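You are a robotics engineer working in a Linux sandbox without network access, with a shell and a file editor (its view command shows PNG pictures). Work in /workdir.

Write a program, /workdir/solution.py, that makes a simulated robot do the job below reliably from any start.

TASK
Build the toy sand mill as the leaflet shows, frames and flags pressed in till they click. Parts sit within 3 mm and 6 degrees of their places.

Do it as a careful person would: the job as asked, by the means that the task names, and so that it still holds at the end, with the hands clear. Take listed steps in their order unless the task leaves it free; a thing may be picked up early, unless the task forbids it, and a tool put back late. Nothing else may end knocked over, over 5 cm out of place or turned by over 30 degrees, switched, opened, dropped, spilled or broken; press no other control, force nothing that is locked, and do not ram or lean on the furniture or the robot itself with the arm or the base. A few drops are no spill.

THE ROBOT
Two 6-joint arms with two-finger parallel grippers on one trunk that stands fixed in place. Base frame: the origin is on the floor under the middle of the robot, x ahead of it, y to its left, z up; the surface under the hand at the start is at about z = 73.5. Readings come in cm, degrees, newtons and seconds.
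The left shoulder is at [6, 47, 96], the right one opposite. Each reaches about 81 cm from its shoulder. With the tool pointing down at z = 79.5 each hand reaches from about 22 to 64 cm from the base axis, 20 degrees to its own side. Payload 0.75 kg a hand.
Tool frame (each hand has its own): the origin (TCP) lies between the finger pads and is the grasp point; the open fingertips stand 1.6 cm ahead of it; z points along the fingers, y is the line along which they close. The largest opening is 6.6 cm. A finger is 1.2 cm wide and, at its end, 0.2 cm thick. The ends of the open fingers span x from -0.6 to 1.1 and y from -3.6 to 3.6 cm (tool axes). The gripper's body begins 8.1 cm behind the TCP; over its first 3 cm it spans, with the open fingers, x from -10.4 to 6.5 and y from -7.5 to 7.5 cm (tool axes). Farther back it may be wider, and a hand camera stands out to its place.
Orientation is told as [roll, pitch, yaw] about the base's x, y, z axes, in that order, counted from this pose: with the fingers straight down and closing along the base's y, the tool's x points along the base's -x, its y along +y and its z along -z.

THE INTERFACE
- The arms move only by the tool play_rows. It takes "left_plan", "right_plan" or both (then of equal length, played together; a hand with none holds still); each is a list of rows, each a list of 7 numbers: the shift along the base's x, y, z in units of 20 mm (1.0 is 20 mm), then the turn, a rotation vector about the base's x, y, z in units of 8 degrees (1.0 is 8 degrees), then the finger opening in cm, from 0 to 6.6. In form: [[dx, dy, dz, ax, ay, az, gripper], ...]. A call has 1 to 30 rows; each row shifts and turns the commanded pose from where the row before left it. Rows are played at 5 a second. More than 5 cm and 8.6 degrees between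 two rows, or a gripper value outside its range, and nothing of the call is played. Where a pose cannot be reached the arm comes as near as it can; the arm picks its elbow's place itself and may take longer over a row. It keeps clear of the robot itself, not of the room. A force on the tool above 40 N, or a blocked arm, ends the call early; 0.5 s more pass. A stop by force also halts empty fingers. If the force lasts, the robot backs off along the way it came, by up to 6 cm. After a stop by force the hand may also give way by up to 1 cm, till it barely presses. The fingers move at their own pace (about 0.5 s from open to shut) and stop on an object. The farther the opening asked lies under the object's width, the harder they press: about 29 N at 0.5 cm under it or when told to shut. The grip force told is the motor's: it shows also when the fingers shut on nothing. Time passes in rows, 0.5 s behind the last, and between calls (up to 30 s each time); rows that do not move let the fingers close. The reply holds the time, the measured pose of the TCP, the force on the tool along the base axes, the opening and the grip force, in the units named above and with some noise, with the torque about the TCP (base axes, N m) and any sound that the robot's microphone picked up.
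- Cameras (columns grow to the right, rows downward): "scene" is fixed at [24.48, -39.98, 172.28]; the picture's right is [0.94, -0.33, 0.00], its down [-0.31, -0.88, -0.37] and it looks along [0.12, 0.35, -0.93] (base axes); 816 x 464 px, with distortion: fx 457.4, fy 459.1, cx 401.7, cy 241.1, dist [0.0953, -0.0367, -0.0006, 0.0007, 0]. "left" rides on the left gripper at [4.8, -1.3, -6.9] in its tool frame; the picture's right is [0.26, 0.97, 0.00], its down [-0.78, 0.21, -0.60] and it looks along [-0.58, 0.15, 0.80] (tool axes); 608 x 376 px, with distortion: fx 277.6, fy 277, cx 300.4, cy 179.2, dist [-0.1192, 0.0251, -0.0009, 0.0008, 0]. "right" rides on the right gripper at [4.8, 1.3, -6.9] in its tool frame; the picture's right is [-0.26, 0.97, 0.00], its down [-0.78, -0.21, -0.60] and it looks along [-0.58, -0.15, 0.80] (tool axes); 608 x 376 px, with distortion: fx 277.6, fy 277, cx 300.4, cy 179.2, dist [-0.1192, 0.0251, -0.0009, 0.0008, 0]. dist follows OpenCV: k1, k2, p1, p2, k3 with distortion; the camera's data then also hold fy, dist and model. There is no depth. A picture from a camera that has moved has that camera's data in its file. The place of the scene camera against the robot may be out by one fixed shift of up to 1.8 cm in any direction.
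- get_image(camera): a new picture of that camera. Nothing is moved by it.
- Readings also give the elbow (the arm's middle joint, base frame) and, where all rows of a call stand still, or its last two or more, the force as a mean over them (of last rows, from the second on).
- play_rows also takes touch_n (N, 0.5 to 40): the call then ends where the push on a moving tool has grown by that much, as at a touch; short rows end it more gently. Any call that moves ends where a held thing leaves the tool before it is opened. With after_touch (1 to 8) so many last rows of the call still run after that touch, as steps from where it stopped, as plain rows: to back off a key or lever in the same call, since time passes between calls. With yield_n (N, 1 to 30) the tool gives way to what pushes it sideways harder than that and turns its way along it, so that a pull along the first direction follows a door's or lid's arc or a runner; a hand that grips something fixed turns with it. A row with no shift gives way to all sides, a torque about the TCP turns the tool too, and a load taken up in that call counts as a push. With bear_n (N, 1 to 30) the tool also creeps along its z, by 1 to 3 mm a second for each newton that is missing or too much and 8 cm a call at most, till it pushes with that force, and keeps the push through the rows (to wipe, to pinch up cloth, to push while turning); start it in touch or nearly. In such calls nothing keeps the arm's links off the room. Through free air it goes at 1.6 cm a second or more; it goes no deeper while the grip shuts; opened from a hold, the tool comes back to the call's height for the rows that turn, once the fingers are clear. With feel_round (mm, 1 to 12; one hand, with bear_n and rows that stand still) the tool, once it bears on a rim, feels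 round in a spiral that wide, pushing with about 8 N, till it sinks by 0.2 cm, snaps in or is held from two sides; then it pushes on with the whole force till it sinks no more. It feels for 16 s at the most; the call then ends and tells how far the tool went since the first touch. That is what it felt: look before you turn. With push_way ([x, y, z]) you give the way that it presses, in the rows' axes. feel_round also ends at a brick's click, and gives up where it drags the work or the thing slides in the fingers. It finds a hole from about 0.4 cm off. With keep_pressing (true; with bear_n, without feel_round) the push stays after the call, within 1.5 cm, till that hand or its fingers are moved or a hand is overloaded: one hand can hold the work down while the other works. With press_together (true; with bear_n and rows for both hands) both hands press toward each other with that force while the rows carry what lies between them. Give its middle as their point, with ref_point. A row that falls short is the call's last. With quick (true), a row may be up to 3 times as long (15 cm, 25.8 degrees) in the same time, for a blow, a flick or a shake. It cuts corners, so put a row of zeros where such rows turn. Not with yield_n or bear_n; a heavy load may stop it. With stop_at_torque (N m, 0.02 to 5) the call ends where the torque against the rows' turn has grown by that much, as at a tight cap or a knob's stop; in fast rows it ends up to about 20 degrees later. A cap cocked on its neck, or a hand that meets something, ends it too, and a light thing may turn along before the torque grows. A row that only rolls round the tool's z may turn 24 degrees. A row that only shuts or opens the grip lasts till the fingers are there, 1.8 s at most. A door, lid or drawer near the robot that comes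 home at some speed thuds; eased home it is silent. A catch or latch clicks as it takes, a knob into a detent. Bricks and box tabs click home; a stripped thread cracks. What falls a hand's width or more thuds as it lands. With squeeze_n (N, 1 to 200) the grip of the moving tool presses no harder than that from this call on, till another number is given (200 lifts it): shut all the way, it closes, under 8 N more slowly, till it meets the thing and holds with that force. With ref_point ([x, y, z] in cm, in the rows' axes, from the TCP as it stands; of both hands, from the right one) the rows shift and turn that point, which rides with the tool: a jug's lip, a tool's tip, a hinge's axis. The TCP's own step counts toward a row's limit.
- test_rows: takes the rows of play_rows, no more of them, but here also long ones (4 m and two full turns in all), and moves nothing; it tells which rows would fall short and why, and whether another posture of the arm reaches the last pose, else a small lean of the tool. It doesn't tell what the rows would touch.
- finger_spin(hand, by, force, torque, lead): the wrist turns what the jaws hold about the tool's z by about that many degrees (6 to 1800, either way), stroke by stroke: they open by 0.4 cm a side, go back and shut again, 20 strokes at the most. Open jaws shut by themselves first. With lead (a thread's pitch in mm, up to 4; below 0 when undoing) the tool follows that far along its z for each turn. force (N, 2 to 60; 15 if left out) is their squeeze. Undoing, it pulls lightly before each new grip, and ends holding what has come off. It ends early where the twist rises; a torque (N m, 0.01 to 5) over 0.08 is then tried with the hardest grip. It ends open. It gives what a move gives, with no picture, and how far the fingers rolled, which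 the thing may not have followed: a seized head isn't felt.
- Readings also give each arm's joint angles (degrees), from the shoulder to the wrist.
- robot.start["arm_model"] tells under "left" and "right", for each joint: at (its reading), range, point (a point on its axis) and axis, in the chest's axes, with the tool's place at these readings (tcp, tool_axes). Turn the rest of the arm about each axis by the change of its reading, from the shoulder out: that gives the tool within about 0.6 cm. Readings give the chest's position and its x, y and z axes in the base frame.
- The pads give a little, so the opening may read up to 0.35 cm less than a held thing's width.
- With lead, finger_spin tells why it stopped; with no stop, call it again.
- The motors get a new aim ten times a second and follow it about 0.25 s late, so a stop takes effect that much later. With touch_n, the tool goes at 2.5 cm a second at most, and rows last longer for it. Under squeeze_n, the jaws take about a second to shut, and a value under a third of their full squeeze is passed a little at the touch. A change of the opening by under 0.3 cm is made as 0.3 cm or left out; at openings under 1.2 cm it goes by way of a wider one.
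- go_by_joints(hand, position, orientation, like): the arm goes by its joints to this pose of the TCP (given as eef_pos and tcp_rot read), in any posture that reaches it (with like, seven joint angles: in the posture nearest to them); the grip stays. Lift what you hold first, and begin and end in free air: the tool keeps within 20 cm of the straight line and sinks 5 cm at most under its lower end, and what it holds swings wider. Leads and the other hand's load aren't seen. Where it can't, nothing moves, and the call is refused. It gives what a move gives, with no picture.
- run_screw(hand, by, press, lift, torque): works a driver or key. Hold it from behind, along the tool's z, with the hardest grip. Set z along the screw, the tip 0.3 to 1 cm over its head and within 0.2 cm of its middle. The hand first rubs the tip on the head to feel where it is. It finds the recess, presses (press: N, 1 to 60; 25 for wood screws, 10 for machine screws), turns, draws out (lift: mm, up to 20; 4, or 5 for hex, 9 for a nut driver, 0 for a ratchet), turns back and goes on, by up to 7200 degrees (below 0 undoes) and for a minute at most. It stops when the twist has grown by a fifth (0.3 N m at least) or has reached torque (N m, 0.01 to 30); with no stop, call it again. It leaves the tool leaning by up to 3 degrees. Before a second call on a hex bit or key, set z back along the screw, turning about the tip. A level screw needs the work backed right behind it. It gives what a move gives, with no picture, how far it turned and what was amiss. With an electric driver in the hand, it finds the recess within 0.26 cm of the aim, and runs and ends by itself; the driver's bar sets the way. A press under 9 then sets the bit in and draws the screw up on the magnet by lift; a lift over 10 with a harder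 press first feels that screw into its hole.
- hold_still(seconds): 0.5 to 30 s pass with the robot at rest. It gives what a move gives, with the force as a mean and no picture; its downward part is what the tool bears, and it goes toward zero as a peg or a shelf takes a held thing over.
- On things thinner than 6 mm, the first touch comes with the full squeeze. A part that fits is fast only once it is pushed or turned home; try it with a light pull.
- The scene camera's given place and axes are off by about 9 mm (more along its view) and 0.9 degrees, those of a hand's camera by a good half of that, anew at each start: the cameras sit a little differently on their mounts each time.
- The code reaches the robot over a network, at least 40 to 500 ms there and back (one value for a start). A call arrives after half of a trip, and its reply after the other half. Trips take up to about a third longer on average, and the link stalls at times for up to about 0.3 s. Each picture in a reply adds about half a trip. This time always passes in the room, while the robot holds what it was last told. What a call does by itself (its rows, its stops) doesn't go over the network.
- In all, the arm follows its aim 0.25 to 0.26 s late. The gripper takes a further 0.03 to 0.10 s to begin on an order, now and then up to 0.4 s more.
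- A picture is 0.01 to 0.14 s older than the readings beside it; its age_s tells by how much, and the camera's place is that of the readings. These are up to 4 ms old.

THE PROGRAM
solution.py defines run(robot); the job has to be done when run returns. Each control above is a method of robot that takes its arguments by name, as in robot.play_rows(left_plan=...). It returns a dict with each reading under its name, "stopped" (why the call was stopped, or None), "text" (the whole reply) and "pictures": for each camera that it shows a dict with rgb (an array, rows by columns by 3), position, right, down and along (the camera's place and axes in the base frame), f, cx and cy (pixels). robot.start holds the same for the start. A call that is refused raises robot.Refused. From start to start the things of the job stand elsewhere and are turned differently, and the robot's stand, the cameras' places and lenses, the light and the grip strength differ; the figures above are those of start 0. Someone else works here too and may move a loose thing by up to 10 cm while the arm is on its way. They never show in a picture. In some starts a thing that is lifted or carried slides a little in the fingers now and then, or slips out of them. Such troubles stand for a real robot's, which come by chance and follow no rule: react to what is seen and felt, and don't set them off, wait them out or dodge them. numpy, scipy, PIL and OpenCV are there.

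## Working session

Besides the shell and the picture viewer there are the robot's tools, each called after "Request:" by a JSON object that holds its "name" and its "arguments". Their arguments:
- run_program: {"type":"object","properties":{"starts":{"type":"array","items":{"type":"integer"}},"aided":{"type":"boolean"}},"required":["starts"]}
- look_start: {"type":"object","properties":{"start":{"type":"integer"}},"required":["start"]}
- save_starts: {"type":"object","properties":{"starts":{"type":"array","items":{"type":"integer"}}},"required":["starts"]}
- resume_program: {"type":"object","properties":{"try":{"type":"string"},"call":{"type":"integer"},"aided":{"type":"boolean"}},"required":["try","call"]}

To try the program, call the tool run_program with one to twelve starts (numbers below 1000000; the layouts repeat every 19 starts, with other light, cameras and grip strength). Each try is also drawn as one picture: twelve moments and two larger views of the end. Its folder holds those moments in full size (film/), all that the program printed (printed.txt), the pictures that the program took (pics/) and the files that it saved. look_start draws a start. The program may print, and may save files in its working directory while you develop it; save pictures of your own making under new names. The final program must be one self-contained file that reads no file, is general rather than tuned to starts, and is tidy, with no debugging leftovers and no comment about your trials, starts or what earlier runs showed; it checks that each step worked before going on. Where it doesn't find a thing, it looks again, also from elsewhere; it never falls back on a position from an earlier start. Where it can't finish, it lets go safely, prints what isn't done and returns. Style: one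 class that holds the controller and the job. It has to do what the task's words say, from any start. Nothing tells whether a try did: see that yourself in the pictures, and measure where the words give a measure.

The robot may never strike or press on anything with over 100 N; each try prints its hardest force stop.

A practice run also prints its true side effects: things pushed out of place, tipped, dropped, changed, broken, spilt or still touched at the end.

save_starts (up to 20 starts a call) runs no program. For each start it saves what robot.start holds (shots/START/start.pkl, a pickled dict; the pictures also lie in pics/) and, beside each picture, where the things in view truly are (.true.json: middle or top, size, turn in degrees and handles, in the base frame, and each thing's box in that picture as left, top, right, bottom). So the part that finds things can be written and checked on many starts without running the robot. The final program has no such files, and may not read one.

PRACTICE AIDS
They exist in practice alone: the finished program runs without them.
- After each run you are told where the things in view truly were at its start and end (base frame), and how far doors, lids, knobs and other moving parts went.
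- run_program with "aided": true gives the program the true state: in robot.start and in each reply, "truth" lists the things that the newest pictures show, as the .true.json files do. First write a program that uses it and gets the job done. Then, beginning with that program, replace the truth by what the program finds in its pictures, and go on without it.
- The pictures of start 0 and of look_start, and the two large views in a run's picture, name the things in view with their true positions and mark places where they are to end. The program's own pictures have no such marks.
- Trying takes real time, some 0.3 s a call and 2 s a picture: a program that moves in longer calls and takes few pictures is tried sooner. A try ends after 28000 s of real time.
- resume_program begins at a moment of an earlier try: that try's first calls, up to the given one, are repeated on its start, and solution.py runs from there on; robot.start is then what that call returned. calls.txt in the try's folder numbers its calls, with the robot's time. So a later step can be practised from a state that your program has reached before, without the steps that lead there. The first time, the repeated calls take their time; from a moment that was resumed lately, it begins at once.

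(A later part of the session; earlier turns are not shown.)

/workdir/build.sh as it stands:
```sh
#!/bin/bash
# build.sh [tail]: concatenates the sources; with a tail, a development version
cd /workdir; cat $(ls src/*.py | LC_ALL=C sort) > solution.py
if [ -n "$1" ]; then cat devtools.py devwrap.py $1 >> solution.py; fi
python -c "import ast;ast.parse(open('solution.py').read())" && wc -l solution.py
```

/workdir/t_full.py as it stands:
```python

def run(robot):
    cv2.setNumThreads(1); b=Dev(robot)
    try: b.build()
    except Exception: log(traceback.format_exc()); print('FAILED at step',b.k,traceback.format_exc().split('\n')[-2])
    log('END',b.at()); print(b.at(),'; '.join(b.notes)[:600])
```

```bash
cd /workdir && cat src/g_robot.py | head -470
```

```text
# --------------------------------------------------------------------------------- controller

ROW = np.array([2.0, 2, 2, 8, 8, 8])                        # One unit of each number of a row.
SPRING = np.array([200.0, 246, 170, 90, 90, 60])            # Each joint's stiffness in N m per radian.
SIGHT = {hand: unit(np.array([-0.45, -0.12 * side, 0.885])) for hand, side in SIDE.items()}   # Between the fingers.

# Where the left hand looks to see its half of the table, and how it is turned: x, y, yaw, tilt.
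SURVEY = (43, 22, 0, -5), (47, -2, -60, 8), (42, 20, -100, -5), (38, 38, -10, -10), (55, 27, 0, 0), (42, 30, 70, 0)
MIDDLE = -4.0       # The y of the line between the two halves.
SLACK, LEAST_SLACK = 1.2, 0.7       # How much wider than a part the fingers open.
HANDS_APART = 4.5   # The room that the two hands leave between them.
HOVER = 0.08        # How high over its seat a part is centred.
PLAY = 0.12         # How far a part can be shifted on what it sits on.
# How far beside its place a part is aimed, try after try, and which way, counted from that to the shoulder.
AIMS = (0.08, -35), (0.14, -20), (0.05, -35), (0.16, -80), (0.13, 45), (0.2, 0), (0.1, 180)
TRIES = 9           # How often a part is taken up at most.


class MillBuilder:
    """Drives the two arms and builds the mill with them."""

    def __init__(self, robot):
        self.robot, self.mishaps = robot, (RuntimeError, ValueError, cv2.error, robot.Refused)
        self.arms = {hand: self.new_arm(hand) for hand in SIDE}
        self.things, self.basin, self.boards = [], None, []
        self.snaps = self.pops = 0      # How often a part was heard to snap in, and to pop out again.
        self.bad_poses = []     # Where the hands were when something went wrong with the part in work.
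        self.take_in(robot.start)

    # ------------------------------------------------------------------------------ readings

    @staticmethod
    def told_tool(reply, hand):
        rotation = Rotation.from_euler("xyz", reply[hand + "_tcp_rot"], degrees=True).as_matrix()
        return pose(reply[hand + "_eef_pos"], rotation @ DOWN)

    @staticmethod
    def told_camera(picture):
        axes = np.array([picture["right"], picture["down"], picture["along"]]).T
        return pose(picture["position"], Rotation.from_matrix(axes).as_matrix())

    def new_arm(self, hand):
        """An arm's state.  `bias` is what its true joint angles have more than the readings."""
        tool, picture = self.told_tool(self.robot.start, hand), self.robot.start["pictures"][hand]
        mount = inv(tool) @ self.told_camera(picture)
        return SimpleNamespace(
            hand=hand, command=tool, opening=WIDEST, bias=np.zeros(6),
            told_mount=mount, mount=mount, white=white_of(picture["rgb"]))

    def set_joints(self, arm, told):
        arm.q = inverse(arm.hand, told) + arm.bias
        arm.pose = forward(arm.hand, arm.q)

    def take_in(self, reply):
        self.reply = reply
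        heard = " ".join(line for line in reply["text"].split("\n") if line.startswith("heard"))
        self.snaps += heard.count("snap") + heard.count("click")
        self.pops += heard.count("pop")
        for hand, arm in self.arms.items():
            self.set_joints(arm, self.told_tool(reply, hand))
            arm.width = reply[hand + "_width"]

    def look(self, arm, picture=None):
        """A view from this arm's camera."""
        picture = picture or self.robot.get_image(camera=arm.hand)["pictures"][arm.hand]
        self.set_joints(arm, self.told_camera(picture) @ inv(arm.told_mount))
        view = make_view(picture, arm.white, arm.pose @ arm.mount)
        view.arm, view.readings = arm, arm.q - arm.bias
        add_hands(view, arm.hand, {hand: each.pose for hand, each in self.arms.items()},
                  {hand: each.width for hand, each in self.arms.items()})
        return view

    # -------------------------------------------------------------------------------- motion

    @staticmethod
    def command_for(arm, q, way=0.0):
        """The pose to ask for so that the joints, which move the given way, end at these angles."""
        return forward(arm.hand, np.clip(q - arm.bias - lag(q - arm.bias, way), *JOINT_RANGE))

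    def play(self, arm, commands):
        """Plays a list of commanded poses, one a row."""
        rows = []
        for command in commands:
            step = offset(arm.command, command)
            count = int(max(norm(step[:3]) / 4.9, norm(step[3:]) / 8.5)) + 1
            rows += [[*(step / count / ROW).tolist(), float(arm.opening)]] * count
            arm.command = command
        for first in range(0, len(rows), 30):
            self.take_in(self.robot.play_rows(**{arm.hand + "_plan": rows[first:first + 30]}))
            why = self.reply["stopped"] or "out of reach" in self.reply["text"] and "out of reach"
            if why:
                self.reset_command(arm)
                raise RuntimeError(f"the {arm.hand} arm stopped short: {why}")

    def reset_command(self, arm):
        """Commands an arm to stay where it is, so that its command is known again."""
        arm.command = self.command_for(arm, arm.q)
        angles = Rotation.from_matrix(arm.command[:3, :3] @ DOWN).as_euler("xyz", degrees=True)
        with suppress(self.robot.Refused):
            self.take_in(self.robot.go_by_joints(
                hand=arm.hand, position=arm.command[:3, 3].tolist(), orientation=angles.tolist(),
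                like=self.reply[arm.hand + "_joint angles"]))

    def glide(self, arm, stops, step, rest=0):
        """Moves the joints through these stops, `step` cm a row, and lets them rest for some rows."""
        path = joint_path(arm.hand, [arm.q, *stops], step)
        commands = [self.command_for(arm, b, b - a) for a, b in zip([arm.q] * 2 + path, path)]
        self.play(arm, commands + commands[-1:] * rest)

    def set_fingers(self, arm, opening):
        arm.opening = min(opening, WIDEST)
        self.play(arm, [arm.command] * 2)

    # ---------------------------------------------------------------------- finding things

    def fit_mount(self, arm, picture):
        """Finds where the camera truly sits on the hand, from the outlines of the fingers."""
        view = self.look(arm, picture)
        view.pose, view.unsure, view.screens = arm.mount, 0 * view.unsure, []
        loosen(view, 0.5, 0.4)
        fit([view], [fingers_at(pose(), arm.width, 3.4)], (30, 20, 12, 7, 5, 3, 2, 2))
        arm.mount = view.pose

    @staticmethod
    def aimed(arm, point, yaw, tilt, distance):
        """The tool pose from which the camera sees a point between the fingers."""
        return pose(point, attitude(yaw, tilt)) @ pose(-arm.mount[:3, 3] - distance * SIGHT[arm.hand])

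    def survey_poses(self, arm):
        side = SIDE[arm.hand]
        return [self.aimed(arm, (x, MIDDLE - side * (y - MIDDLE), TABLE), -side * yaw, tilt, 39)
                for x, y, yaw, tilt in SURVEY]

    def calibrate(self, views):
        """Finds the errors of the joints' readings, from the boards and the basin, which lie still and level."""
        (near, right), (far, left) = TABLE_TOP
        regions = {"basin": TABLE_TOP, "frame board": ((near, MIDDLE), (far, left)),
                   "wheel board": ((near, right), (far, MIDDLE))}
        finds = [(view, search([view], KINDS[name], [], region)) for view in views for name, region in regions.items()]
        finds = [(view, find) for view, find in finds if find and find.merit > 0.3]
        if {find.kind.name for _, find in finds} != set(regions):
            raise RuntimeError("the basin and the two boards were not all found")
        sightings = [(view, list(regions).index(find.kind.name), inv(view.pose) @ find.pose,
                      np.linalg.cholesky(np.linalg.inv(4 * find.spread + np.diag([0.02] * 3 + [0.09] * 3))).T)
                     for view, find in finds]

        def unpack(numbers):
            return (dict(zip(SIDE, numbers[:12].reshape(2, 6))),
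                    [pose((x, y, TABLE), turn(yaw * Z)) for x, y, yaw in numbers[12:].reshape(3, 3)])

        def errors(numbers):
            biases, places = unpack(numbers)
            result = [numbers[:12] / 2.5]
            for view, index, relative, weight in sightings:
                seen = forward(view.arm.hand, view.readings + biases[view.arm.hand]) @ view.arm.mount @ relative
                result.append(weight @ offset(nearest_twin(KINDS["basin"], seen, places[index]), places[index]))
            return np.concatenate(result)

        best = [max((find for _, find in finds if find.kind.name == name), key=lambda find: find.merit)
                for name in regions]
        numbers = np.r_[np.zeros(12), np.ravel([(*find.pose[:2, 3], heading(find.pose[:, 0])) for find in best])]
        for loss in ("soft_l1", "cauchy"):
            numbers = least_squares(errors, numbers, loss=loss, f_scale=2.0, max_nfev=25).x
        biases, places = unpack(numbers)
        for hand, arm in self.arms.items():
            arm.bias = biases[hand]
        for view in views:
            view.pose = forward(view.arm.hand, view.readings + view.arm.bias) @ view.arm.mount
        self.things = [thing(KINDS[name], place) for name, place in zip(regions, places)]
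        self.basin, *self.boards = self.things
        self.take_in(self.reply)

    def survey(self):
        """Looks the table over with both hands and finds every part."""
        views = []
        for hand, arm in self.arms.items():
            self.fit_mount(arm, self.robot.start["pictures"][hand])
            views.append(self.look(arm, self.robot.start["pictures"][hand]))
            self.reset_command(arm)
        for hand, arm in self.arms.items():
            self.park(self.arms[OTHER[hand]])
            for tool in self.survey_poses(arm):
                self.travel(arm, tool)
                views.append(self.look(arm))
        self.calibrate(views)
        self.read_label(views)
        for name, _, _ in LEAFLET:
            for _ in range(1 + KINDS[name].clicks):
                part = search(views[2:], KINDS[name], self.things)
                if convincing(part):
                    self.things.append(part)

    def read_label(self, views):
        """Turns the basin's axes so that its label, which is not blue, is at -y."""
        strip = np.linspace((-2.5, -4.2, 0.4), (2.5, -4.2, 0.4), 12)
        yellow = np.zeros(2)
        for view in views:
            pixels = pixels_of(view, apply(self.basin.pose, [strip, strip * (1, -1, 1)]))
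            colours = sample(view.image, pixels)
            yellow += (in_picture(view, pixels) & (colours[..., 0] - colours[..., 2] > 0.12)).sum(1)
        if yellow[1] > yellow[0]:
            self.basin.pose = self.basin.pose @ self.basin.kind.twins[1]

    def others(self, part):
        return [each for each in self.things if each is not part]

    def group(self, base):
        """A base and all that is set into it."""
        return [each for each in self.things if base is each or base is each.base]

    def vantage(self, arm, point, yaw, distance):
        """A free pose from which the hand sees a point from above, turned about as asked, or None."""
        tree, options = self.obstacles(), []
        for more, tilt, farther in product(range(-180, 180, 15), (-10, 0, 12, 25), (0, 2, 4, 9, 15)):
            tool = self.aimed(arm, point, yaw + more, tilt, distance + farther)
            q = posture(arm.hand, tool)
            if q is not None and tool[2, 3] > TABLE + 12.5:
                options.append((strain(q) + abs(more) / 40 + abs(tilt) / 15 + farther / 4, q, tool))
        options.sort(key=lambda option: option[0])
        return next((tool for _, q, tool in options if self.room(arm_balls(arm.hand, q, WIDEST), tree) > 2), None)

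    def find(self, its_kind, near=None, known=None):
        """Looks for a part that is none of the known things: around a point first, then all over the table."""
        arms = [arm for arm in self.arms.values() if not self.load_of(arm)]
        stops = [(arm, tool) for arm in arms for tool in self.survey_poses(arm)]
        if near is not None:
            arms.sort(key=lambda arm: norm(near - SHOULDER[arm.hand]))
            point = np.r_[near[:2], TABLE + 1]
            stops[:0] = [(arm, self.vantage(arm, point, heading(point - SHOULDER[arm.hand]) + more, 34))
                         for arm in arms for more in (0, 70, -70)]
        views, tree = [], self.obstacles()
        for arm, tool in stops:
            if tool is None or self.room(arm_balls(arm.hand, inverse(arm.hand, tool), WIDEST), tree) < 1:
                continue
            arm.opening = WIDEST
            self.travel(arm, tool)
            views = views[-2:] + [self.look(arm)]
            part = search(views, its_kind, known or self.things) if len(views) > 1 else None
            if convincing(part):
                return part
        raise RuntimeError(f"no {its_kind.name} was found")

    def find_again(self, part):
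        """Looks for a part, or for the basin with all that is in it, that is not where it was."""
        known = [each for each in self.others(part) if each.base is not part]
        found = self.find(part.kind, middle_of(part), known)
        part.pose, part.base, part.lost = nearest_twin(part.kind, found.pose, place_of(part)), None, False
        if part is not self.basin:
            arm = min(self.arms.values(), key=lambda each: norm(middle_of(part) - SHOULDER[each.hand]))
            yaw = heading(middle_of(part) - SHOULDER[arm.hand]) + (0, 60, -60)[len(self.bad_poses) % 3]
            vantage = self.vantage(arm, middle_of(part), yaw, 19)
            if vantage is not None:
                self.spot(arm, part, vantage)

    @staticmethod
    def lose(part, why):
        attach(part, None)
        part.lost = True
        raise RuntimeError(f"the {part.kind.name} {why}")

    # ------------------------------------------------------------------------ keeping clear

    def load_of(self, arm):
        return next((part for part in self.things if part.base is arm), None)

    def middle(self):
        return np.mean([board.pose[:3, 3] for board in self.boards], 0)

    def near_edge(self):
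        """The x from which on there is surely table under a part."""
        return self.middle()[0] - BOARD_HALF[0] + 1.5

    def obstacles(self, without=None, extra=()):
        """Points of all that stands on the table and on the boards, ready to be asked for the nearest."""
        standing = [each for each in self.others(without) if not (each.base and each.base.hand)]
        points = np.vstack([0 * Z] + [apply(place_of(each), each.kind.cloud) for each in (*standing, *extra)])
        heights = points[:, 2] - floor_under(self.boards, points)
        return cKDTree(points[np.abs(heights + 0.4) > 0.65], balanced_tree=False)

    def room(self, balls, tree):
        """The room that a hand has beyond what it needs.  The fingertips may touch the floor."""
        centres, radius, need = balls[:, :3], balls[:, 3], balls[:, 4]
        beside = tree.query(centres, eps=0.1, distance_upper_bound=7.5)[0]
        if self.boards:
            beside = np.minimum(beside, off_the_clutter(centres - self.middle()))
        return (np.minimum(beside, centres[:, 2] - floor_under(self.boards, centres) + 0.6) - radius - need).min()

    def other_arm(self, arm):
        other = self.arms[OTHER[arm.hand]]
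        return arm_balls(other.hand, other.q, other.width)

    def route(self, arm, tool):
        """The lowest way to a pose over all that stands between: joint stops, and whether it is clear."""
        hand, tree, load = arm.hand, self.obstacles(), self.load_of(arm)
        its_balls, width = self.other_arm(arm), max(arm.width, arm.opening)
        points = load and apply(load.pose, thinned(load.kind.cloud, 1.2))
        end, best = inverse(hand, tool), None
        if overstretched(end):
            raise RuntimeError(f"the {hand} arm does not reach that far")
        for more in (None, 0, 3, 6, 10, 14, 19, 25):
            top = max(arm.pose[2, 3], tool[2, 3]) + (more or 0)
            stops = [inverse(hand, raised(hand, p, top - p[2, 3])) for p in (arm.pose, tool) if top > p[2, 3] + 0.5]
            stops = [np.clip(q, JOINT_LOW, JOINT_HIGH) for q in stops if more is not None] + [end]
            balls = [arm_balls(hand, q, width, points) for q in [arm.q] + joint_path(hand, [arm.q] + stops, 2.5)]
            gaps = np.array([gap_between(each, its_balls) for each in balls])
            spare = np.array([self.room(each, tree) for each in balls])
            gone = np.cumsum([0] + [norm(b - a, axis=1).mean() for a, b in zip(balls, balls[1:])])
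            need = np.minimum(np.minimum(spare[0] + 0.25 * gone, spare[-1] + 0.25 * (gone[-1] - gone)) - 0.5, 2.0)
            margin = min((spare - need).min(), (gaps.min() + 1 - min(HANDS_APART, gaps[0])) / 2)
            if margin > -0.1:
                return stops, True
            if not best or margin > best[0] + 0.1:
                best = margin, stops
        return best[1], False

    def travel(self, arm, tool):
        """Takes a hand to a pose in free air.  The other one, if it is empty, makes way where it has to."""
        stops, clear = self.route(arm, tool)
        other = self.arms[OTHER[arm.hand]]
        close = gap_between(arm_balls(arm.hand, arm.q, arm.width), self.other_arm(arm)) < HANDS_APART - 1.5
        if (close or not clear) and not self.load_of(other) and norm(offset(other.pose, self.parked(other))[:3]) > 3:
            with suppress(RuntimeError):
                self.glide(other, self.route(other, self.parked(other))[0], 3.0)
            stops, _ = self.route(arm, tool)
        self.glide(arm, stops, 2.2 if self.load_of(arm) else 3.5)
        if norm(offset(arm.pose, tool)[:3]) > 0.35:
            self.reset_command(arm)

    @staticmethod
    def parked(arm):
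        return pose((32, -38 * SIDE[arm.hand], 103), attitude(18 * SIDE[arm.hand]))

    def park(self, arm):
        self.travel(arm, self.parked(arm))

    # ---------------------------------------------------------------------------- fine moves

    def nudge(self, arm, tool, point):
        """One short step toward a pose, mainly for a point given in the tool's axes.  Returns what is left."""
        here, there = arm.pose @ pose(point), tool @ pose(point)
        weight = np.array([50, 50, 30, 3, 3, 4])
        slope = np.vstack([weight[:, None] * jacobian(arm.hand, arm.q, here[:3, 3]), 1.4 * np.eye(6)])
        limits = tuple(JOINT_RANGE + arm.bias + lag(arm.q, 0.0) - arm.q)
        way = lsq_linear(slope, np.r_[weight * offset(here, there), np.zeros(6)], limits, "bvls").x
        self.glide(arm, [arm.q + way], 0.7, 1)
        return offset(arm.pose @ pose(point), there)

    def settle(self, arm, tool, point, tolerance, tries=5):
        """Steps till the point is within the tolerance and the hand is straight.  If joints stick, aims beyond.

        Returns by how many degrees the hand is still off.
        """
        beyond, last = 0 * Z, 0 * Z
        for _ in range(tries):
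            error = self.nudge(arm, moved(tool, beyond), point)
            aside = (error[:3] - beyond) * (1, 1, 0)
            if norm(aside) < tolerance and abs(error[2]) < 0.25 and norm(error[3:]) < 1:
                break
            stuck = norm(aside - last) < 0.5 * norm(last)
            beyond, last = np.clip(beyond + 0.8 * aside, -0.25, 0.25) * stuck, aside
        return norm(error[3:])

    def lift(self, arm, by, step=0.5):
        """Moves the hand straight from where it is."""
        count = int(norm(by) / 1.5) + 1
        stops = [inverse(arm.hand, moved(arm.pose, by * (k + 1) / count)) for k in range(count)]
        if any(map(overstretched, stops)):
            stops = [inverse(arm.hand, raised(arm.hand, arm.pose, by[2]))]
        self.glide(arm, stops, step)

    def push(self, arm, q, point, force, rows=3):
        """Winds up the soft joints so that, at these angles, a point presses with this force and no other."""
        slope = jacobian(arm.hand, q, point)[:3]
        wind = np.degrees(np.degrees(slope.T @ force) / 100 / SPRING)
        start, end = inverse(arm.hand, arm.command), inverse(arm.hand, self.command_for(arm, q + wind, wind))
        self.play(arm, [forward(arm.hand, each) for each in np.linspace(start, end, rows + 1)[1:]])

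    # ------------------------------------------------------------------------------ planning

    @staticmethod
    def site(its_pose, base=None, supports=()):
        """A place for a part, in the axes of its base."""
        return SimpleNamespace(pose=its_pose, base=base, supports=supports)

    @staticmethod
    def site_pose(site):
        """Where a site is now, following the parts on which it lies."""
        shifts = [offset(site.pose, each.pose @ inv(each.seat) @ site.pose).reshape(2, 3)
                  * [[1], [each.kind.axis is None]] for each in site.supports]
        return carrier_of(site) @ moved(site.pose, *np.mean(shifts or [np.zeros((2, 3))], 0))

    def way_in(self, part, site, hand):
        """The shifts from a site through which a hand brings a part: from above and from its own side.

        The funnel and the sieve come down beside the mill and go in level, under a pennant.
        """
        along, across = carrier_of(site)[:3, :2].T
        inward = unit((SHOULDER[hand] - self.site_pose(site)[:3, 3]) * (1, 1, 0))
        sideways = np.cross(Z, inward)
        lead = 0.8 * inward + np.copysign(0.65, sideways @ along) * sideways
        way = [1.6 * lead + 2.2 * Z, 1.1 * lead + 0.9 * Z]
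        if site.base is self.basin and part.kind.name in ("funnel", "sieve"):
            beside = along + np.copysign(3.2, across @ inward) * across
            way = [beside + 4.5 * Z, beside + 0.55 * Z, 0.55 * beside + 0.4 * Z]
        return np.array(way + [0.55 * lead + 0.38 * Z]) + part.kind.entry * Z

    def sunk(self, points, inset=-0.15):
        """How far the lowest of these points is under the floor."""
        return (floor_under(self.boards, points, inset) - points[:, 2]).max()

    def grounded(self, part):
        """The place of a loose part.  If it lies on its side, a small error of its height is taken out."""
        depth = self.sunk(apply(part.pose, part.kind.cloud), 0.5)
        return moved(part.pose, depth * Z) if abs(depth) < 0.7 and part.pose[2, 2] < 0.9 else part.pose

    def hold_option(self, hand, tool, width, way):
        """What a tool pose and its way cost the arm, with the joint angles along it."""
        if tool[2, 2] > -0.3 or abs(tool[2, 1]) > 0.65 or posture(hand, tool) is None:
            return np.inf, tool, ()
        rise = max(self.sunk(apply(tool, fingertips(width))), 0)
        joints = [posture(hand, moved(tool, shift)) for shift in (rise * Z, *way)]
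        lean, slope = 1 + tool[2, 2], tool[2, 1]
        cost = max(map(strain, joints)) + 2 * lean + 40 * max(lean - 0.42, 0) + 12 * slope ** 2 + 60 * slope ** 4
        cost += (6 * rise if rise < 0.4 else np.inf) + 1.5 * max(2.5 - off_the_body(moved(tool, way[0])), 0)
        cost += sum(4 * (norm(offset(tool, bad).reshape(2, 3), axis=1) < (8, 20)).all() for bad in self.bad_poses)
        return cost, tool, joints

    def holds(self, part, place, ways, slack, grips=None, least=-0.2):
        """The hands and grips that can hold a part in this place and along each hand's way, with cost and tool pose."""
        place = levelled(part.kind, place)
        tree, around, found = self.obstacles(part, [thing(part.kind, place)]), self.obstacles(part), {}
        hands = [hand for hand in ways if norm(place[:3, 3] - SHOULDER[hand]) < 82]
        twins = [pose()] if part is self.basin else part.kind.twins
        for hand, each in product(hands, grips or part.kind.grips):
            width, best = min(each.width + slack, WIDEST), np.inf
            options = [self.hold_option(hand, place @ twin @ each.tool, width, ways[hand]) for twin in twins]
            for cost, tool, joints in sorted(options, key=lambda option: option[0]):
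                if cost >= best:
                    break
                spare = self.room(arm_balls(hand, joints[0], width), tree)
                for q in joints[1:] if spare > least else ():
                    spare = min(spare, self.room(arm_balls(hand, q, each.width), around))
                cost += 14 * max(0.4 - spare, 0) ** 2
                if spare > least and cost < best:
                    best, found[hand, id(each)] = cost, SimpleNamespace(cost=cost + each.cost / 2, tool=tool, grip=each)
        return found

    def site_holds(self, part, site, final=False):
        """The same for a site and the way into it."""
        ways, in_mill = {hand: self.way_in(part, site, hand)[:-1] for hand in SIDE}, site.base is self.basin
        grips = [each for each in part.kind.grips if each.final or not final]
        return self.holds(part, self.site_pose(site), ways, LEAST_SLACK if in_mill else SLACK, grips)

    @staticmethod
    def link(here, there):
        """The cheapest hold that two places have in common, and its cost."""
        return min(((here[key].cost + there[key].cost, key) for key in here if key in there), default=(np.inf, None))

    def free_spots(self, part):
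        """Level spots with room around them, the best first, each with the height of its floor."""
        spots = np.array([(x, y, TABLE + 2) for x in np.arange(max(self.near_edge(), 27), 51) for y in range(-56, 48)])
        room = np.min([self.obstacles(part).query(spots)[0], off_the_clutter(spots - self.middle()) - 6,
                       norm(spots[:, :2], axis=1) - 28], 0).clip(max=10)
        for board in self.boards:
            room[np.abs(off_board(board, spots)) < 0.5 * (part.kind.mesh.high - part.kind.mesh.low).max()] = 0
        shoulder = min(SHOULDER.values(), key=lambda each: norm(each - middle_of(part)))
        merit = room - 0.4 * np.maximum(np.abs(norm((spots - shoulder)[:, :2], axis=1) - 40) - 6, 0)
        merit -= 0.04 * norm(spots - middle_of(part), axis=1)
        for _ in range(4):
            spot = spots[merit.argmax()]
```

```bash
cd /workdir && cat src/g_robot.py | tail -n +471
```

```text
            merit[norm(spots - spot, axis=1) < 8] = -np.inf
            yield np.r_[spot[:2], floor_under(self.boards, spot[None])]

    def stopovers(self, part):
        """Batches of places where a part can be put down to be taken anew: in its stands, then on free spots.

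        There a part that needs a stand is laid on a side.
        """
        its_kind, tree = part.kind, self.obstacles(part)
        board, stands, yaws = {"flag": (1, FLAG_STANDS, range(0, 360, 45)), "funnel": (1, [FUNNEL_STAND], [0]),
                               "frame": (0, FRAME_STANDS, [90])}.get(its_kind.name.split()[-1], (0, (), ()))
        board = self.boards[board]
        yield [self.site(pose(stand, turn(yaw * Z)), board) for stand in stands for yaw in yaws
               if tree.query(apply(board.pose, stand + 1.5 * Z))[0] > 1.3]
        places = [place for rest, place in resting_poses(its_kind, 45) if rest in (1, 2) or not stands]
        for spot in self.free_spots(part):
            yield [self.site(moved(place, spot - np.r_[apply(place, its_kind.mesh.middle)[:2], TABLE]))
                   for place in places]

    def plan(self, part, goal):
        """The next move of a part toward a site: the arm, the grip, the tool pose and where it goes first."""
        place, ways = self.grounded(part), dict.fromkeys(SIDE, [2.5 * Z])
        tight = -min(0.4 + 0.1 * len(self.bad_poses), 1.0)
        here = self.holds(part, place, ways, SLACK) or self.holds(part, place, ways, LEAST_SLACK, least=tight)
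        ends = [SimpleNamespace(site=goal, holds=self.site_holds(part, goal, final=True), cost=0.0)]
        nearer = [self.site(moved(place, share * offset(place, goal.pose)[:3])) for share in (0.3, 0.5)]

        def cheapest(start):
            return min(((self.link(start, end.holds)[0] + end.cost, k) for k, end in enumerate(ends)))

        for batch in [nearer] if part is self.basin else self.stopovers(part):
            if not here or cheapest(here)[0] < 14 + 10 * (len(ends) > 1):
                break
            stops = [SimpleNamespace(site=site, holds=self.site_holds(part, site), cost=np.inf) for site in batch]
            ends += stops
            for stop in ends[1:] * 2:
                stop.cost = min(stop.cost, cheapest(stop.holds)[0] + 4)
        cost, best = cheapest(here)
        if cost == np.inf:
            self.lose(part, "cannot be taken to its place from where it seems to lie")
        key = self.link(here, ends[best].holds)[1]
        return self.arms[key[0]], here[key].grip, here[key].tool, ends[best].site

    # ------------------------------------------------------------------------------- picking

    def spot(self, arm, part, tool):
        """Finds a loose part, where it was or nearby, with the hand at this pose close to it.  Returns the view."""
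        arm.opening = WIDEST
        self.travel(arm, tool)
        view, others, middle = self.look(arm), self.others(part), middle_of(part)
        shift = shift_to_fit(view, [part], middle, 1.2)
        finds = [thing(part.kind, moved(part.pose, shift)) for _ in range(2)]
        for find, reaches in zip(finds, ((10, 6, 4, 3, 2), (4, 4, 3, 2))):
            refine(find, [view], others, reaches)
        best = max(finds, key=likelihood)
        rival = search([view], part.kind, others, middle[:2] + [[-12], [12]])
        if rival and likelihood(rival) > 1.25 * likelihood(best):
            best = rival
        if max(best.merit, likelihood(best)) < 0.28:
            self.lose(part, "is not where it was")
        part.pose = nearest_twin(part.kind, best.pose, part.pose)
        check_face(part, [view])
        return view

    def come_near(self, part, goal):
        """Plans a move and looks at the part from close by, anew if that shows it elsewhere."""
        for limit in (8, 14, 20):
            arm, hold, tool, site = self.plan(part, goal)
            planned, middle, yaw = part.pose, middle_of(part), heading(tool[:, 1]) - 90
            yaw += np.copysign(30, wrap(heading(middle - SHOULDER[arm.hand]) - yaw))
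            vantage = self.vantage(arm, middle, yaw, 19)
            view = self.spot(arm, part, raised(arm.hand, tool, 10) if vantage is None else vantage)
            if posture(arm.hand, self.grasp(part, hold, tool)) is None:
                self.bad_poses.append(tool)
            elif (misfit(part.kind, part.pose, planned) < (2, limit)).all():
                arm.hold = hold
                return arm, tool, site, view
        return self.lose(part, "looks different each time")

    @staticmethod
    def grasp(part, hold, planned):
        """The tool pose for a grip that is most like the planned one.

        The fingers are set side by side if they nearly are.  A hand that has little room leans just as planned.
        """
        tool = nearest_twin(part.kind, part.pose, planned @ inv(hold.tool)) @ hold.tool
        tips, closing = tool @ pose(FINGERTIP * Z), tool[:3, 1]
        if planned[2, 2] > -0.75 or not hold.final:
            tips[:3, :3] = turn((heading(closing) - heading(planned[:, 1])) * Z) @ planned[:3, :3]
        elif abs(closing[2]) < 0.35:
            tips = moved(tips, vector=swing(closing, closing * (1, 1, 0)))
        return tips @ pose(-FINGERTIP * Z)

    def opening_for(self, arm, q, part):
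        """How far the fingers open around a part at these joint angles: less where there is little room."""
        wide, narrow = np.clip(arm.hold.width + np.array([SLACK, LEAST_SLACK]), (2.2, 0), WIDEST)
        rooms = [self.room(arm_balls(arm.hand, q, width), self.obstacles(part)) for width in (wide, narrow)]
        return wide if rooms[0] > min(0.1, rooms[1] - 0.1) else narrow

    def take_hold(self, part, goal):
        """Grips a part.  Returns the arm and the site that the grip was chosen for."""
        attach(part, None)
        arm, tool, site, view = self.come_near(part, goal)
        hold, tip = arm.hold, FINGERTIP * Z
        arm.opening = min(hold.width + 3, WIDEST)
        self.travel(arm, raised(arm.hand, self.grasp(part, hold, tool) @ pose(-2.2 * Z), 2.6))
        refine(part, [view, self.look(arm)], self.others(part))
        if part.last_score < 0.28:
            self.lose(part, "is no longer where it was")
        tool = self.grasp(part, hold, tool)
        if overstretched(inverse(arm.hand, tool)):
            raise RuntimeError(f"the {part.kind.name} is too far off for this grip")
        arm.opening = self.opening_for(arm, inverse(arm.hand, tool), part)
        up, top = unit(Z - tool[2, 1] * tool[:3, 1]), 3.4 if part.kind.name.endswith("frame") else 2.2
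        self.settle(arm, raised(arm.hand, moved(tool, top * (up - Z)), top), tip, 0.25)
        for height in (1.3, 0.6, 0, 0):
            error = self.nudge(arm, moved(tool, height * up), tip)
            if error[2] < -0.7:
                self.lift(arm, 2.5 * Z)
                self.lose(part, "is in the way of the fingers")
            if not height and norm(error[:3]) < 0.13:
                break
        if error[2] < -0.15:
            self.play(arm, [self.command_for(arm, arm.q)])
        self.set_fingers(arm, arm.hold.width + 0.3)
        arm.opening = 0.0
        self.play(arm, [self.command_for(arm, arm.q)] * 3)
        if not self.holding(arm):
            self.lose(part, "was not caught by the fingers")
        return arm, site

    def pick_up(self, arm, part, in_mill):
        """Lifts the gripped part, and looks how it sits in the fingers."""
        attach(part, arm)
        self.square_up(arm)
        if not in_mill:
            part.origin = place_of(part)
        axis = place_of(part)[:3, 2]
        up = axis if axis[2] > 0.98 and part.kind.axis is not X else Z
        self.lift(arm, (part.kind.entry + (0.3 if in_mill else 1.5)) * up)
        if not self.holding(arm):
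            self.lose(part, "slipped out of the fingers")
        part.pose = fit_held(part, self.look(arm))

    def slide(self, arm, part, site):
        """Draws the gripped part over the table to a site, and lets go."""
        by = offset(part.pose, site.pose)[:3] * (1, 1, 0)
        part.pose = moved(part.pose, by)
        self.lift(arm, by + 0.1 * Z)
        self.set_fingers(arm, arm.hold.width + SLACK)
        self.draw_back(arm)

    def square_up(self, arm):
        part = self.load_of(arm)
        if part and arm.hold.width == PENNANT:
            part.pose = squared(part.pose, Y)

    @staticmethod
    def holding(arm):
        return arm.opening == 0 and abs(arm.width - arm.hold.width) < 0.42 and arm.width > 0.02

    # ------------------------------------------------------------------------------- placing

    def post_helper(self, worker, part, tools):
        """Takes the other hand to where it sees the work from the side.  Returns it, or None if it has no room."""
        helper, tree, options = self.arms[OTHER[worker.hand]], self.obstacles(), []
        joints = [worker.q] + [inverse(worker.hand, tool) for tool in (*tools, moved(tools[0], 4.5 * Z))]
        busy = np.vstack([arm_balls(worker.hand, q, worker.width) for q in joints])
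        place = tools[0] @ part.pose
        own = heading(place[:3, 3] - (tools[0] @ worker.mount)[:3, 3])
        for yaw, tilt, distance in product(range(0, 360, 15), (20, 30, 40), (21, 25, 29, 34)):
            tool = self.aimed(helper, place[:3, 3], yaw, tilt, distance)
            q = posture(helper.hand, tool)
            if q is not None:
                cost = strain(q) + 2 * np.cos(np.radians(yaw - own)) ** 2 + distance / 5 - tilt / 20
                options.append((cost + norm(q - helper.q) / 150, q, tool))
        helper.opening = WIDEST
        for _, q, tool in sorted(options, key=lambda option: option[0]):
            balls = arm_balls(helper.hand, q, WIDEST)
            if gap_between(balls, busy) > HANDS_APART and self.room(balls, tree) > 2 and self.route(helper, tool)[1]:
                with suppress(RuntimeError):
                    self.travel(helper, tool)
                return helper
        return None

    def sight(self, arm, helper, part, site, lowered):
        """Fits a part, and the site's base with all that is in it, to a view from each hand.  Returns the views."""
        views, base = [self.look(each) for each in (helper, arm) if each], site.base
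        seated = nearest_twin(part.kind, inv(carrier_of(part)) @ self.site_pose(site), part.pose)
        group = [each for each in self.group(base) if each is not part]
        share = fit_site(views, base, group, part, seated if lowered else fit_held(part, views[-1]))
        self.square_up(arm)
        if base is self.basin and share < 0.35:
            self.lose(base, "is not where it was")
        return views

    def place(self, arm, part, site):
        """Sets the held part into a site, presses it home, lets go and looks whether it sits."""
        its_kind, base, way = part.kind, site.base, self.way_in(part, site, arm.hand)
        grip_now = SimpleNamespace(tool=inv(part.pose), width=arm.hold.width, cost=0.0)
        found = self.holds(part, self.site_pose(site), {arm.hand: way[:-1]}, LEAST_SLACK, [grip_now], -0.7)
        if not found:
            raise RuntimeError(f"the {its_kind.name} sits in the fingers so that it cannot be put in")
        wanted = found[arm.hand, id(grip_now)].tool @ part.pose

        def tool_at(shift):
            return moved(nearest_twin(its_kind, self.site_pose(site), wanted), shift) @ inv(part.pose)

        click = its_kind.clicks and base is self.basin
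        if norm(offset(place_of(part), wanted)[:2]) < 1.2:
            way = way[[-1, -1]]
        self.travel(arm, tool_at(way[0]))
        helper = base and self.post_helper(arm, part, [tool_at(0 * Z), tool_at(way[1])])
        back = unit((SHOULDER[arm.hand] - wanted[:3, 3]) * (1, 1, 0))
        for aside in (size * turn(by * Z) @ back for size, by in AIMS):
            for shift in way[1:]:
                if base:
                    self.sight(arm, helper, part, site, lowered=False)
                if self.settle(arm, tool_at(shift + aside), foot_of(part), 0.3, 3 if norm(shift[:2]) > 1 else 1) > 10:
                    raise RuntimeError(f"the {its_kind.name} cannot be held straight")
            home = tool_at(aside)
            if self.lower(arm, part, home) and (not click or self.press(arm, part, home)) or not base:
                break
            self.lift(arm, (tool_at(way[-1])[2, 3] - arm.pose[2, 3]) * Z)
            self.nudge(arm, tool_at(way[1]), 0 * Z)
        else:
            raise RuntimeError(f"the {its_kind.name} does not go in")
        if base is self.basin and not click:
            self.sight(arm, helper, part, site, lowered=True)
            inward = ((base.pose @ site.pose)[:3, 3] - self.site_pose(site)[:3, 3]) * (1, 1, 0)
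            self.settle(arm, tool_at(min(norm(inward), PLAY) * unit(inward) + HOVER * Z), foot_of(part), 0.06, 5)
        attach(part, base)
        self.set_fingers(arm, self.opening_for(arm, arm.q, part))
        self.draw_back(arm)
        if click:
            part.pose = nearest_twin(its_kind, site.pose, part.pose)
        if base:
            check_face(part, self.sight(arm, helper, part, site, lowered=True))

    def lower(self, arm, part, home):
        """Lowers the held part till the tool is all but home.  Says whether nothing was in the way.

        A step that falls short is tried again a little harder, since it may only be the joints that stick.
        """
        top, foot = part.kind.entry + 0.3, foot_of(part)
        self.settle(arm, moved(home, top * Z), foot, 0.075, 6)
        for level in np.linspace(top, HOVER, int(top / 0.5) + 2)[1:]:
            error = self.nudge(arm, moved(home, level * Z), foot)[:3]
            beyond = np.clip(0.7 * error, -0.25, 0.25)
            if error[2] < -0.38 and self.nudge(arm, moved(home, level * Z + beyond), foot)[2] < beyond[2] - 0.38:
                return False
        return True

    def press(self, arm, part, home):
        """Presses the held part down, harder and harder, till it clicks and all under it is fast.

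        Says whether it clicked.  Where the mill gives way to one side, the push leans back to the other.
        """
        snaps, point, side = self.snaps, apply(arm.pose, foot_of(part)), 0 * Z
        q = inverse(arm.hand, moved(arm.pose, min(apply(home, foot_of(part))[2] - point[2], 0) * Z))
        self.push(arm, q, point, -4 * Z)
        start = apply(arm.pose, foot_of(part))
        for force in range(7, 20, 2):
            if self.snaps == snaps or self.missing_clicks() >= 0:
                self.push(arm, q, point, side - force * Z)
                side = np.clip(side - 15 * (apply(arm.pose, foot_of(part)) - start), -3, 3) * (1, 1, 0)
        self.push(arm, arm.q, point, 0 * Z)
        return self.snaps > snaps

    def missing_clicks(self):
        """How many of the frames and flags in the mill are not fast, by what was heard."""
        return sum(each.kind.clicks and each.seat is not None for each in self.things) - self.snaps + self.pops

    def draw_back(self, arm):
        """Takes the open fingers off the work, the way that has the most room."""
        tree, its_balls = self.obstacles(), self.other_arm(arm)

        def room_along(way):
            joints = [inverse(arm.hand, moved(arm.pose, way * distance)) for distance in (1, 2, 3, 4.5)]
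            balls = [arm_balls(arm.hand, q, arm.width) for q in joints]
            rooms = [min(self.room(each, tree), gap_between(each, its_balls) / 8, 0.5) for each in balls]
            return sum(rooms) - 9 * sum(map(overstretched, joints))

        self.lift(arm, 4.5 * max((-arm.pose[:3, 2], Z, unit(Z - arm.pose[:3, 2])), key=room_along))

    # ------------------------------------------------------------------------------- the job

    def free_hands(self):
        """After a mishap: a part that is still held goes back where it came from, and shut fingers open."""
        for arm in self.arms.values():
            part = self.load_of(arm)
            if part and self.holding(arm):
                with suppress(RuntimeError):
                    self.place(arm, part, self.site(part.origin))
            if part and self.holding(arm):
                tool = part.origin @ inv(part.pose)
                self.travel(arm, raised(arm.hand, tool, part.kind.entry + 1.5))
                self.lift(arm, offset(arm.pose, tool)[:3] + 0.4 * Z)
            if arm.opening == 0:
                if part:
                    attach(part, None)
                    part.lost = True
                self.set_fingers(arm, max(arm.width, arm.hold.width) + SLACK)
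                self.draw_back(arm)

    def bring(self, part, goal):
        """Gets a part into a site, by way of stopovers if it has to, and anew after a mishap."""
        self.bad_poses = []
        for count in range(TRIES):
            try:
                self.free_hands()
                for each in (self.basin, part):
                    if each.lost:
                        self.find_again(each)
                in_mill = part.base is self.basin
                arm, site = self.take_hold(part, goal)
                if arm.hold.width == RIM:
                    self.slide(arm, part, site)
                else:
                    self.pick_up(arm, part, in_mill)
                    self.place(arm, part, site)
                if site is goal and self.sits(part, goal, 0.24 + 0.04 * count):
                    return
            except self.mishaps as mishap:
                self.bad_poses += [arm.pose for arm in self.arms.values()]
                self.report(mishap)
        raise RuntimeError(f"the {part.kind.name} did not get to its place")

    def sits(self, part, site, limit):
        """Whether a part that was let go in the mill is seen in its place.  A wheel has more play, along its axle."""
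        if site.base is not self.basin or part.kind.clicks:
            return True
        shift, rotation = misfit(part.kind, part.pose, site.pose)
        return shift < limit + 0.1 * (part.kind.axis is X) and rotation < 5

    @staticmethod
    def report(mishap):
        print(f"Trying again: {mishap}.")

    def set_basin(self):
        """Step 1: stands the basin on a free spot between the boards, where both hands reach it."""
        tree, rim = self.obstacles(self.basin), thinned(self.basin.kind.cloud, 1.0)
        nearest = max(35, self.near_edge())

        def merit(place):
            points, (x, y) = apply(place, rim), place[:2, 3]
            room = min(tree.query(points)[0].min(), *(off_board(board, points).min() for board in self.boards))
            return 3 * min(room, 1.3) + min(room, 2.5) - 0.2 * abs(y - MIDDLE) - 0.3 * x

        places = [pose((nearest + x, MIDDLE + y, TABLE), turn(-45 * Z))
                  for x in range(8) for y in np.arange(-12, 12, 0.5)]
        self.bring(self.basin, self.site(max(places, key=merit)))

    def steps(self):
        """The leaflet's further steps, as a kind, a place in the basin and what it sits on."""
        away = np.sign(self.basin.pose[:3, 0] @ (self.basin.pose[:3, 3] - SHOULDER["left"]))
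        for name, height, support in LEAFLET:
            first = SPAN * (1 if name == "flag" else away)
            for x in (first, -first) if KINDS[name].clicks else (0,):
                yield KINDS[name], pose((x, 0, height)), support

    def do_step(self, its_kind, seat, support):
        if not any(each.kind is its_kind and each.seat is None for each in self.things):
            self.things.append(self.find(its_kind))
        part = next(each for each in self.things if each.kind is its_kind and each.seat is None)
        supports = [each for each in self.things if each.kind.name == support and each.seat is not None]
        self.bring(part, self.site(seat, self.basin, supports))
        part.seat, part.pose = seat, nearest_twin(its_kind, part.pose, seat)

    def build(self):
        """Does the job and ends with the hands clear.  If a step fails for good, it says what is left."""
        left = ["basin"] + [name for name, _, _ in LEAFLET for _ in range(1 + KINDS[name].clicks)]
        try:
            self.survey()
            self.set_basin()
            left.pop(0)
            for step in self.steps():
                self.do_step(*step)
                left.pop(0)
        except self.mishaps as why:
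            print(f"Stopped: {why}.  Not in place: {', '.join(left)}.")
        if self.missing_clicks() > 0:
            print("Not done: a frame or a flag has popped loose again.")
        with suppress(*self.mishaps):
            self.free_hands()
        for arm in self.arms.values():
            with suppress(*self.mishaps):
                self.park(arm)


def run(robot):
    MillBuilder(robot).build()
```

```bash
cd /workdir && ./build.sh t_full.py
```

```text
2219 solution.py
```

Request:
{"name": "run_program", "arguments": {"starts": [236,226,227,234], "aided": true}}

```text
start 236: the program ran to its end; ended at 1013 s after 682 calls; force stops 0; side effects: none; picture: runs/037_start236/film.png
truly, at the start (base frame, cm): blue mill basin middle [52.0, -0.1, 74.3], turned 91.0 degrees; pink catch cup middle [39.0, 14.7, 75.3], turned 6.0 degrees; large yellow wheel middle [39.6, -22.7, 78.1], turned -90.0 degrees; green mill deck middle [37.9, 39.2, 74.7], turned -95.0 degrees; small purple wheel middle [49.1, -22.7, 77.4], turned -90.0 degrees; white mill deck middle [45.6, 27.5, 75.0], turned -169.0 degrees; red mill funnel middle [40.5, -34.5, 77.2], turned -90.0 degrees; yellow mill sieve middle [54.8, -43.5, 74.8], turned 1.0 degrees; tall red frame middle [57.9, 33.0, 79.6], turned -92.0 degrees; tall red frame middle [57.5, 21.5, 79.6], turned -92.0 degrees; short orange frame middle [57.7, 27.3, 78.5], turned -92.0 degrees; short orange frame middle [57.3, 15.7, 78.5], turned -92.0 degrees; green flag middle [61.9, -18.8, 74.4], turned 75.0 degrees; green flag middle [41.0, -41.7, 73.9], turned -101.0 degrees; wheel board middle [49.0, -27.5, 76.0], turned -90.0 degrees
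truly, at the end (base frame, cm): blue mill basin middle [36.1, -3.7, 74.3], turned -42.0 degrees; pink catch cup middle [36.1, -3.7, 74.8], turned 35.0 degrees; large yellow wheel middle [36.0, -3.6, 79.3], turned -41.0 degrees; green mill deck middle [36.1, -3.7, 83.7], turned 138.0 degrees; small purple wheel middle [36.0, -3.7, 87.2], turned -42.0 degrees; white mill deck middle [36.0, -3.6, 90.7], turned 138.0 degrees; red mill funnel middle [36.0, -3.6, 92.8], turned -4.0 degrees; yellow mill sieve middle [36.1, -3.6, 96.0], turned 107.0 degrees; tall red frame middle [39.2, -6.5, 79.1], turned -42.0 degrees; tall red frame middle [33.0, -0.9, 79.1], turned -42.0 degrees; short orange frame middle [39.2, -6.5, 87.2], turned -41.0 degrees; short orange frame middle [32.9, -0.9, 87.2], turned -42.0 degrees; green flag middle [39.9, -7.1, 94.7], turned -42.0 degrees; green flag middle [33.6, -1.5, 94.7], turned -42.0 degrees; wheel board middle [49.0, -27.5, 76.0], turned -90.0 degrees; frame board middle [48.7, 24.7, 74.5], turned -92.0 degrees
[682 t1012 cpu140] 12:the sieve is no longer where it was

start 226: the program ran to its end; ended at 1010 s after 712 calls; force stops 1, the hardest at 40 N; side effects: none; picture: runs/037_start226/film.png
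truly, at the start (base frame, cm): blue mill basin middle [53.3, 4.5, 74.3], turned 23.0 degrees; pink catch cup middle [34.0, 28.2, 75.3], turned 170.0 degrees; large yellow wheel middle [34.6, -17.7, 78.1], turned -90.0 degrees; green mill deck middle [33.3, 39.0, 75.0], turned -131.0 degrees; small purple wheel middle [44.1, -17.7, 77.4], turned -90.0 degrees; white mill deck middle [43.0, 33.0, 75.0], turned -90.0 degrees; red mill funnel middle [35.4, -33.2, 76.9], turned -139.0 degrees; yellow mill sieve middle [45.0, -29.5, 75.7], turned -90.0 degrees; tall red frame middle [53.0, 37.2, 79.6], turned -90.0 degrees; tall red frame middle [53.0, 25.6, 79.6], turned -90.0 degrees; short orange frame middle [53.0, 31.4, 78.5], turned -90.0 degrees; short orange frame middle [53.0, 19.8, 78.5], turned -90.0 degrees; green flag middle [61.8, -22.4, 73.9], turned -145.0 degrees; green flag middle [55.2, -35.2, 74.3], turned -55.0 degrees; frame board middle [44.0, 28.5, 74.5], turned -90.0 degrees; wheel board middle [44.0, -22.5, 76.0], turned -90.0 degrees
truly, at the end (base frame, cm): blue mill basin middle [35.1, 1.7, 74.3], turned -44.0 degrees; pink catch cup middle [35.2, 1.6, 74.8], turned 169.0 degrees; large yellow wheel middle [35.2, 1.7, 79.3], turned -44.0 degrees; green mill deck middle [35.1, 1.6, 83.7], turned 136.0 degrees; small purple wheel middle [35.0, 1.6, 87.2], turned -44.0 degrees; white mill deck middle [35.1, 1.6, 90.7], turned -45.0 degrees; red mill funnel middle [35.1, 1.5, 92.8], turned 132.0 degrees; yellow mill sieve middle [35.1, 1.4, 96.0], turned -66.0 degrees; tall red frame middle [38.2, -1.3, 79.1], turned -44.0 degrees; tall red frame middle [32.1, 4.6, 79.1], turned -44.0 degrees; short orange frame middle [38.1, -1.3, 87.2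], turned -45.0 degrees; short orange frame middle [32.1, 4.6, 87.2], turned -44.0 degrees; green flag middle [32.8, 3.9, 94.7], turned -46.0 degrees; green flag middle [38.8, -2.0, 94.7], turned -44.0 degrees; frame board middle [44.0, 28.5, 74.5], turned -90.0 degrees; wheel board middle [44.0, -22.5, 76.0], turned -90.0 degrees
[712 t1010 cpu155] 9:the flag was not caught by the fingers; 9:the right arm stopped short: stopped in row 2 (right hand): the force on the tool passed its limit at 40 N (the readings are from after the stop); the commanded pose is now the measured one; 9:miss

start 227: the program ran to its end; ended at 942 s after 631 calls; force stops 0; side effects: none; picture: runs/037_start227/film.png
truly, at the start (base frame, cm): blue mill basin middle [49.3, 0.4, 74.3], turned -100.0 degrees; pink catch cup middle [34.6, 15.6, 75.3], turned 154.0 degrees; large yellow wheel middle [30.1, -22.6, 78.1], turned -89.0 degrees; green mill deck middle [27.4, 29.4, 75.0], turned -89.0 degrees; small purple wheel middle [39.6, -22.5, 77.4], turned -89.0 degrees; white mill deck middle [35.2, 39.7, 74.7], turned -86.0 degrees; red mill funnel middle [32.5, -43.7, 76.0], turned 177.0 degrees; yellow mill sieve middle [45.8, -40.6, 75.4], turned -48.0 degrees; tall red frame middle [46.3, 34.0, 79.6], turned -89.0 degrees; tall red frame middle [46.5, 22.4, 79.6], turned -89.0 degrees; short orange frame middle [46.4, 28.2, 78.5], turned -89.0 degrees; short orange frame middle [46.6, 16.6, 78.5], turned -89.0 degrees; green flag middle [56.5, -36.6, 73.9], turned -166.0 degrees; green flag middle [45.8, -32.4, 74.8], turned 172.0 degrees; frame board middle [37.5, 25.1, 74.5], turned -89.0 degrees; wheel board middle [39.6, -27.3, 76.0], turned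 -89.0 degrees
truly, at the end (base frame, cm): blue mill basin middle [34.8, -4.1, 74.3], turned -45.0 degrees; pink catch cup middle [34.9, -3.9, 74.8], turned 62.0 degrees; large yellow wheel middle [34.8, -4.1, 79.3], turned -46.0 degrees; green mill deck middle [34.9, -4.0, 83.7], turned -45.0 degrees; small purple wheel middle [34.8, -4.0, 87.2], turned -46.0 degrees; white mill deck middle [34.9, -4.1, 90.7], turned 134.0 degrees; red mill funnel middle [34.9, -4.1, 92.8], turned -90.0 degrees; yellow mill sieve middle [34.9, -4.0, 96.0], turned 171.0 degrees; tall red frame middle [37.8, -7.1, 79.1], turned -45.0 degrees; tall red frame middle [31.9, -1.1, 79.1], turned -46.0 degrees; short orange frame middle [31.9, -1.0, 87.2], turned -45.0 degrees; short orange frame middle [37.8, -7.0, 87.2], turned -45.0 degrees; green flag middle [32.6, -1.8, 94.7], turned -45.0 degrees; green flag middle [38.5, -7.8, 94.7], turned -47.0 degrees; wheel board middle [39.6, -27.3, 76.0], turned -89.0 degrees; frame board middle [37.5, 25.1, 74.5], turned -89.0 degrees
[631 t942 cpu130]

start 234: the program ran to its end; ended at 955 s after 681 calls; force stops 0; side effects: none; picture: runs/037_start234/film.png
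truly, at the start (base frame, cm): blue mill basin middle [42.0, -1.7, 74.3], turned 65.0 degrees; pink catch cup middle [33.7, 14.3, 75.3], turned 150.0 degrees; large yellow wheel middle [29.6, -22.7, 78.1], turned -90.0 degrees; green mill deck middle [47.5, 40.5, 74.6], turned 88.0 degrees; small purple wheel middle [39.1, -22.7, 77.4], turned -90.0 degrees; white mill deck middle [35.9, 31.6, 75.0], turned -46.0 degrees; red mill funnel middle [31.8, -40.7, 76.0], turned 93.0 degrees; yellow mill sieve middle [42.3, -43.9, 74.8], turned -121.0 degrees; tall red frame middle [48.0, 32.2, 79.6], turned -90.0 degrees; tall red frame middle [48.0, 20.6, 79.6], turned -90.0 degrees; short orange frame middle [48.0, 26.4, 78.5], turned -90.0 degrees; short orange frame middle [48.0, 14.8, 78.5], turned -90.0 degrees; green flag middle [61.7, -30.8, 73.9], turned -88.0 degrees; green flag middle [43.0, -32.2, 74.8], turned -108.0 degrees; wheel board middle [39.0, -27.5, 76.0], turned -90.0 degrees; frame board middle [39.0, 23.5, 74.5], turned -90.0 degrees
truly, at the end (base frame, cm): blue mill basin middle [35.0, -3.9, 74.3], turned -46.0 degrees; pink catch cup middle [35.0, -3.8, 74.8], turned 105.0 degrees; large yellow wheel middle [35.0, -3.8, 79.3], turned -46.0 degrees; green mill deck middle [35.0, -3.8, 83.7], turned -46.0 degrees; small purple wheel middle [35.0, -3.7, 87.2], turned -46.0 degrees; white mill deck middle [35.0, -3.7, 90.7], turned -46.0 degrees; red mill funnel middle [35.0, -3.7, 92.8], turned 170.0 degrees; yellow mill sieve middle [34.9, -3.7, 96.0], turned -38.0 degrees; tall red frame middle [32.1, -0.9, 79.1], turned -46.0 degrees; tall red frame middle [37.9, -6.9, 79.1], turned -46.0 degrees; short orange frame middle [37.9, -6.8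, 87.2], turned -46.0 degrees; short orange frame middle [32.1, -0.8, 87.2], turned -46.0 degrees; green flag middle [38.6, -7.5, 94.7], turned -47.0 degrees; green flag middle [32.8, -1.4, 94.7], turned -46.0 degrees; wheel board middle [39.0, -27.5, 76.0], turned -90.0 degrees; frame board middle [39.0, 23.5, 74.5], turned -90.0 degrees
[681 t955 cpu139] 12:redo
```

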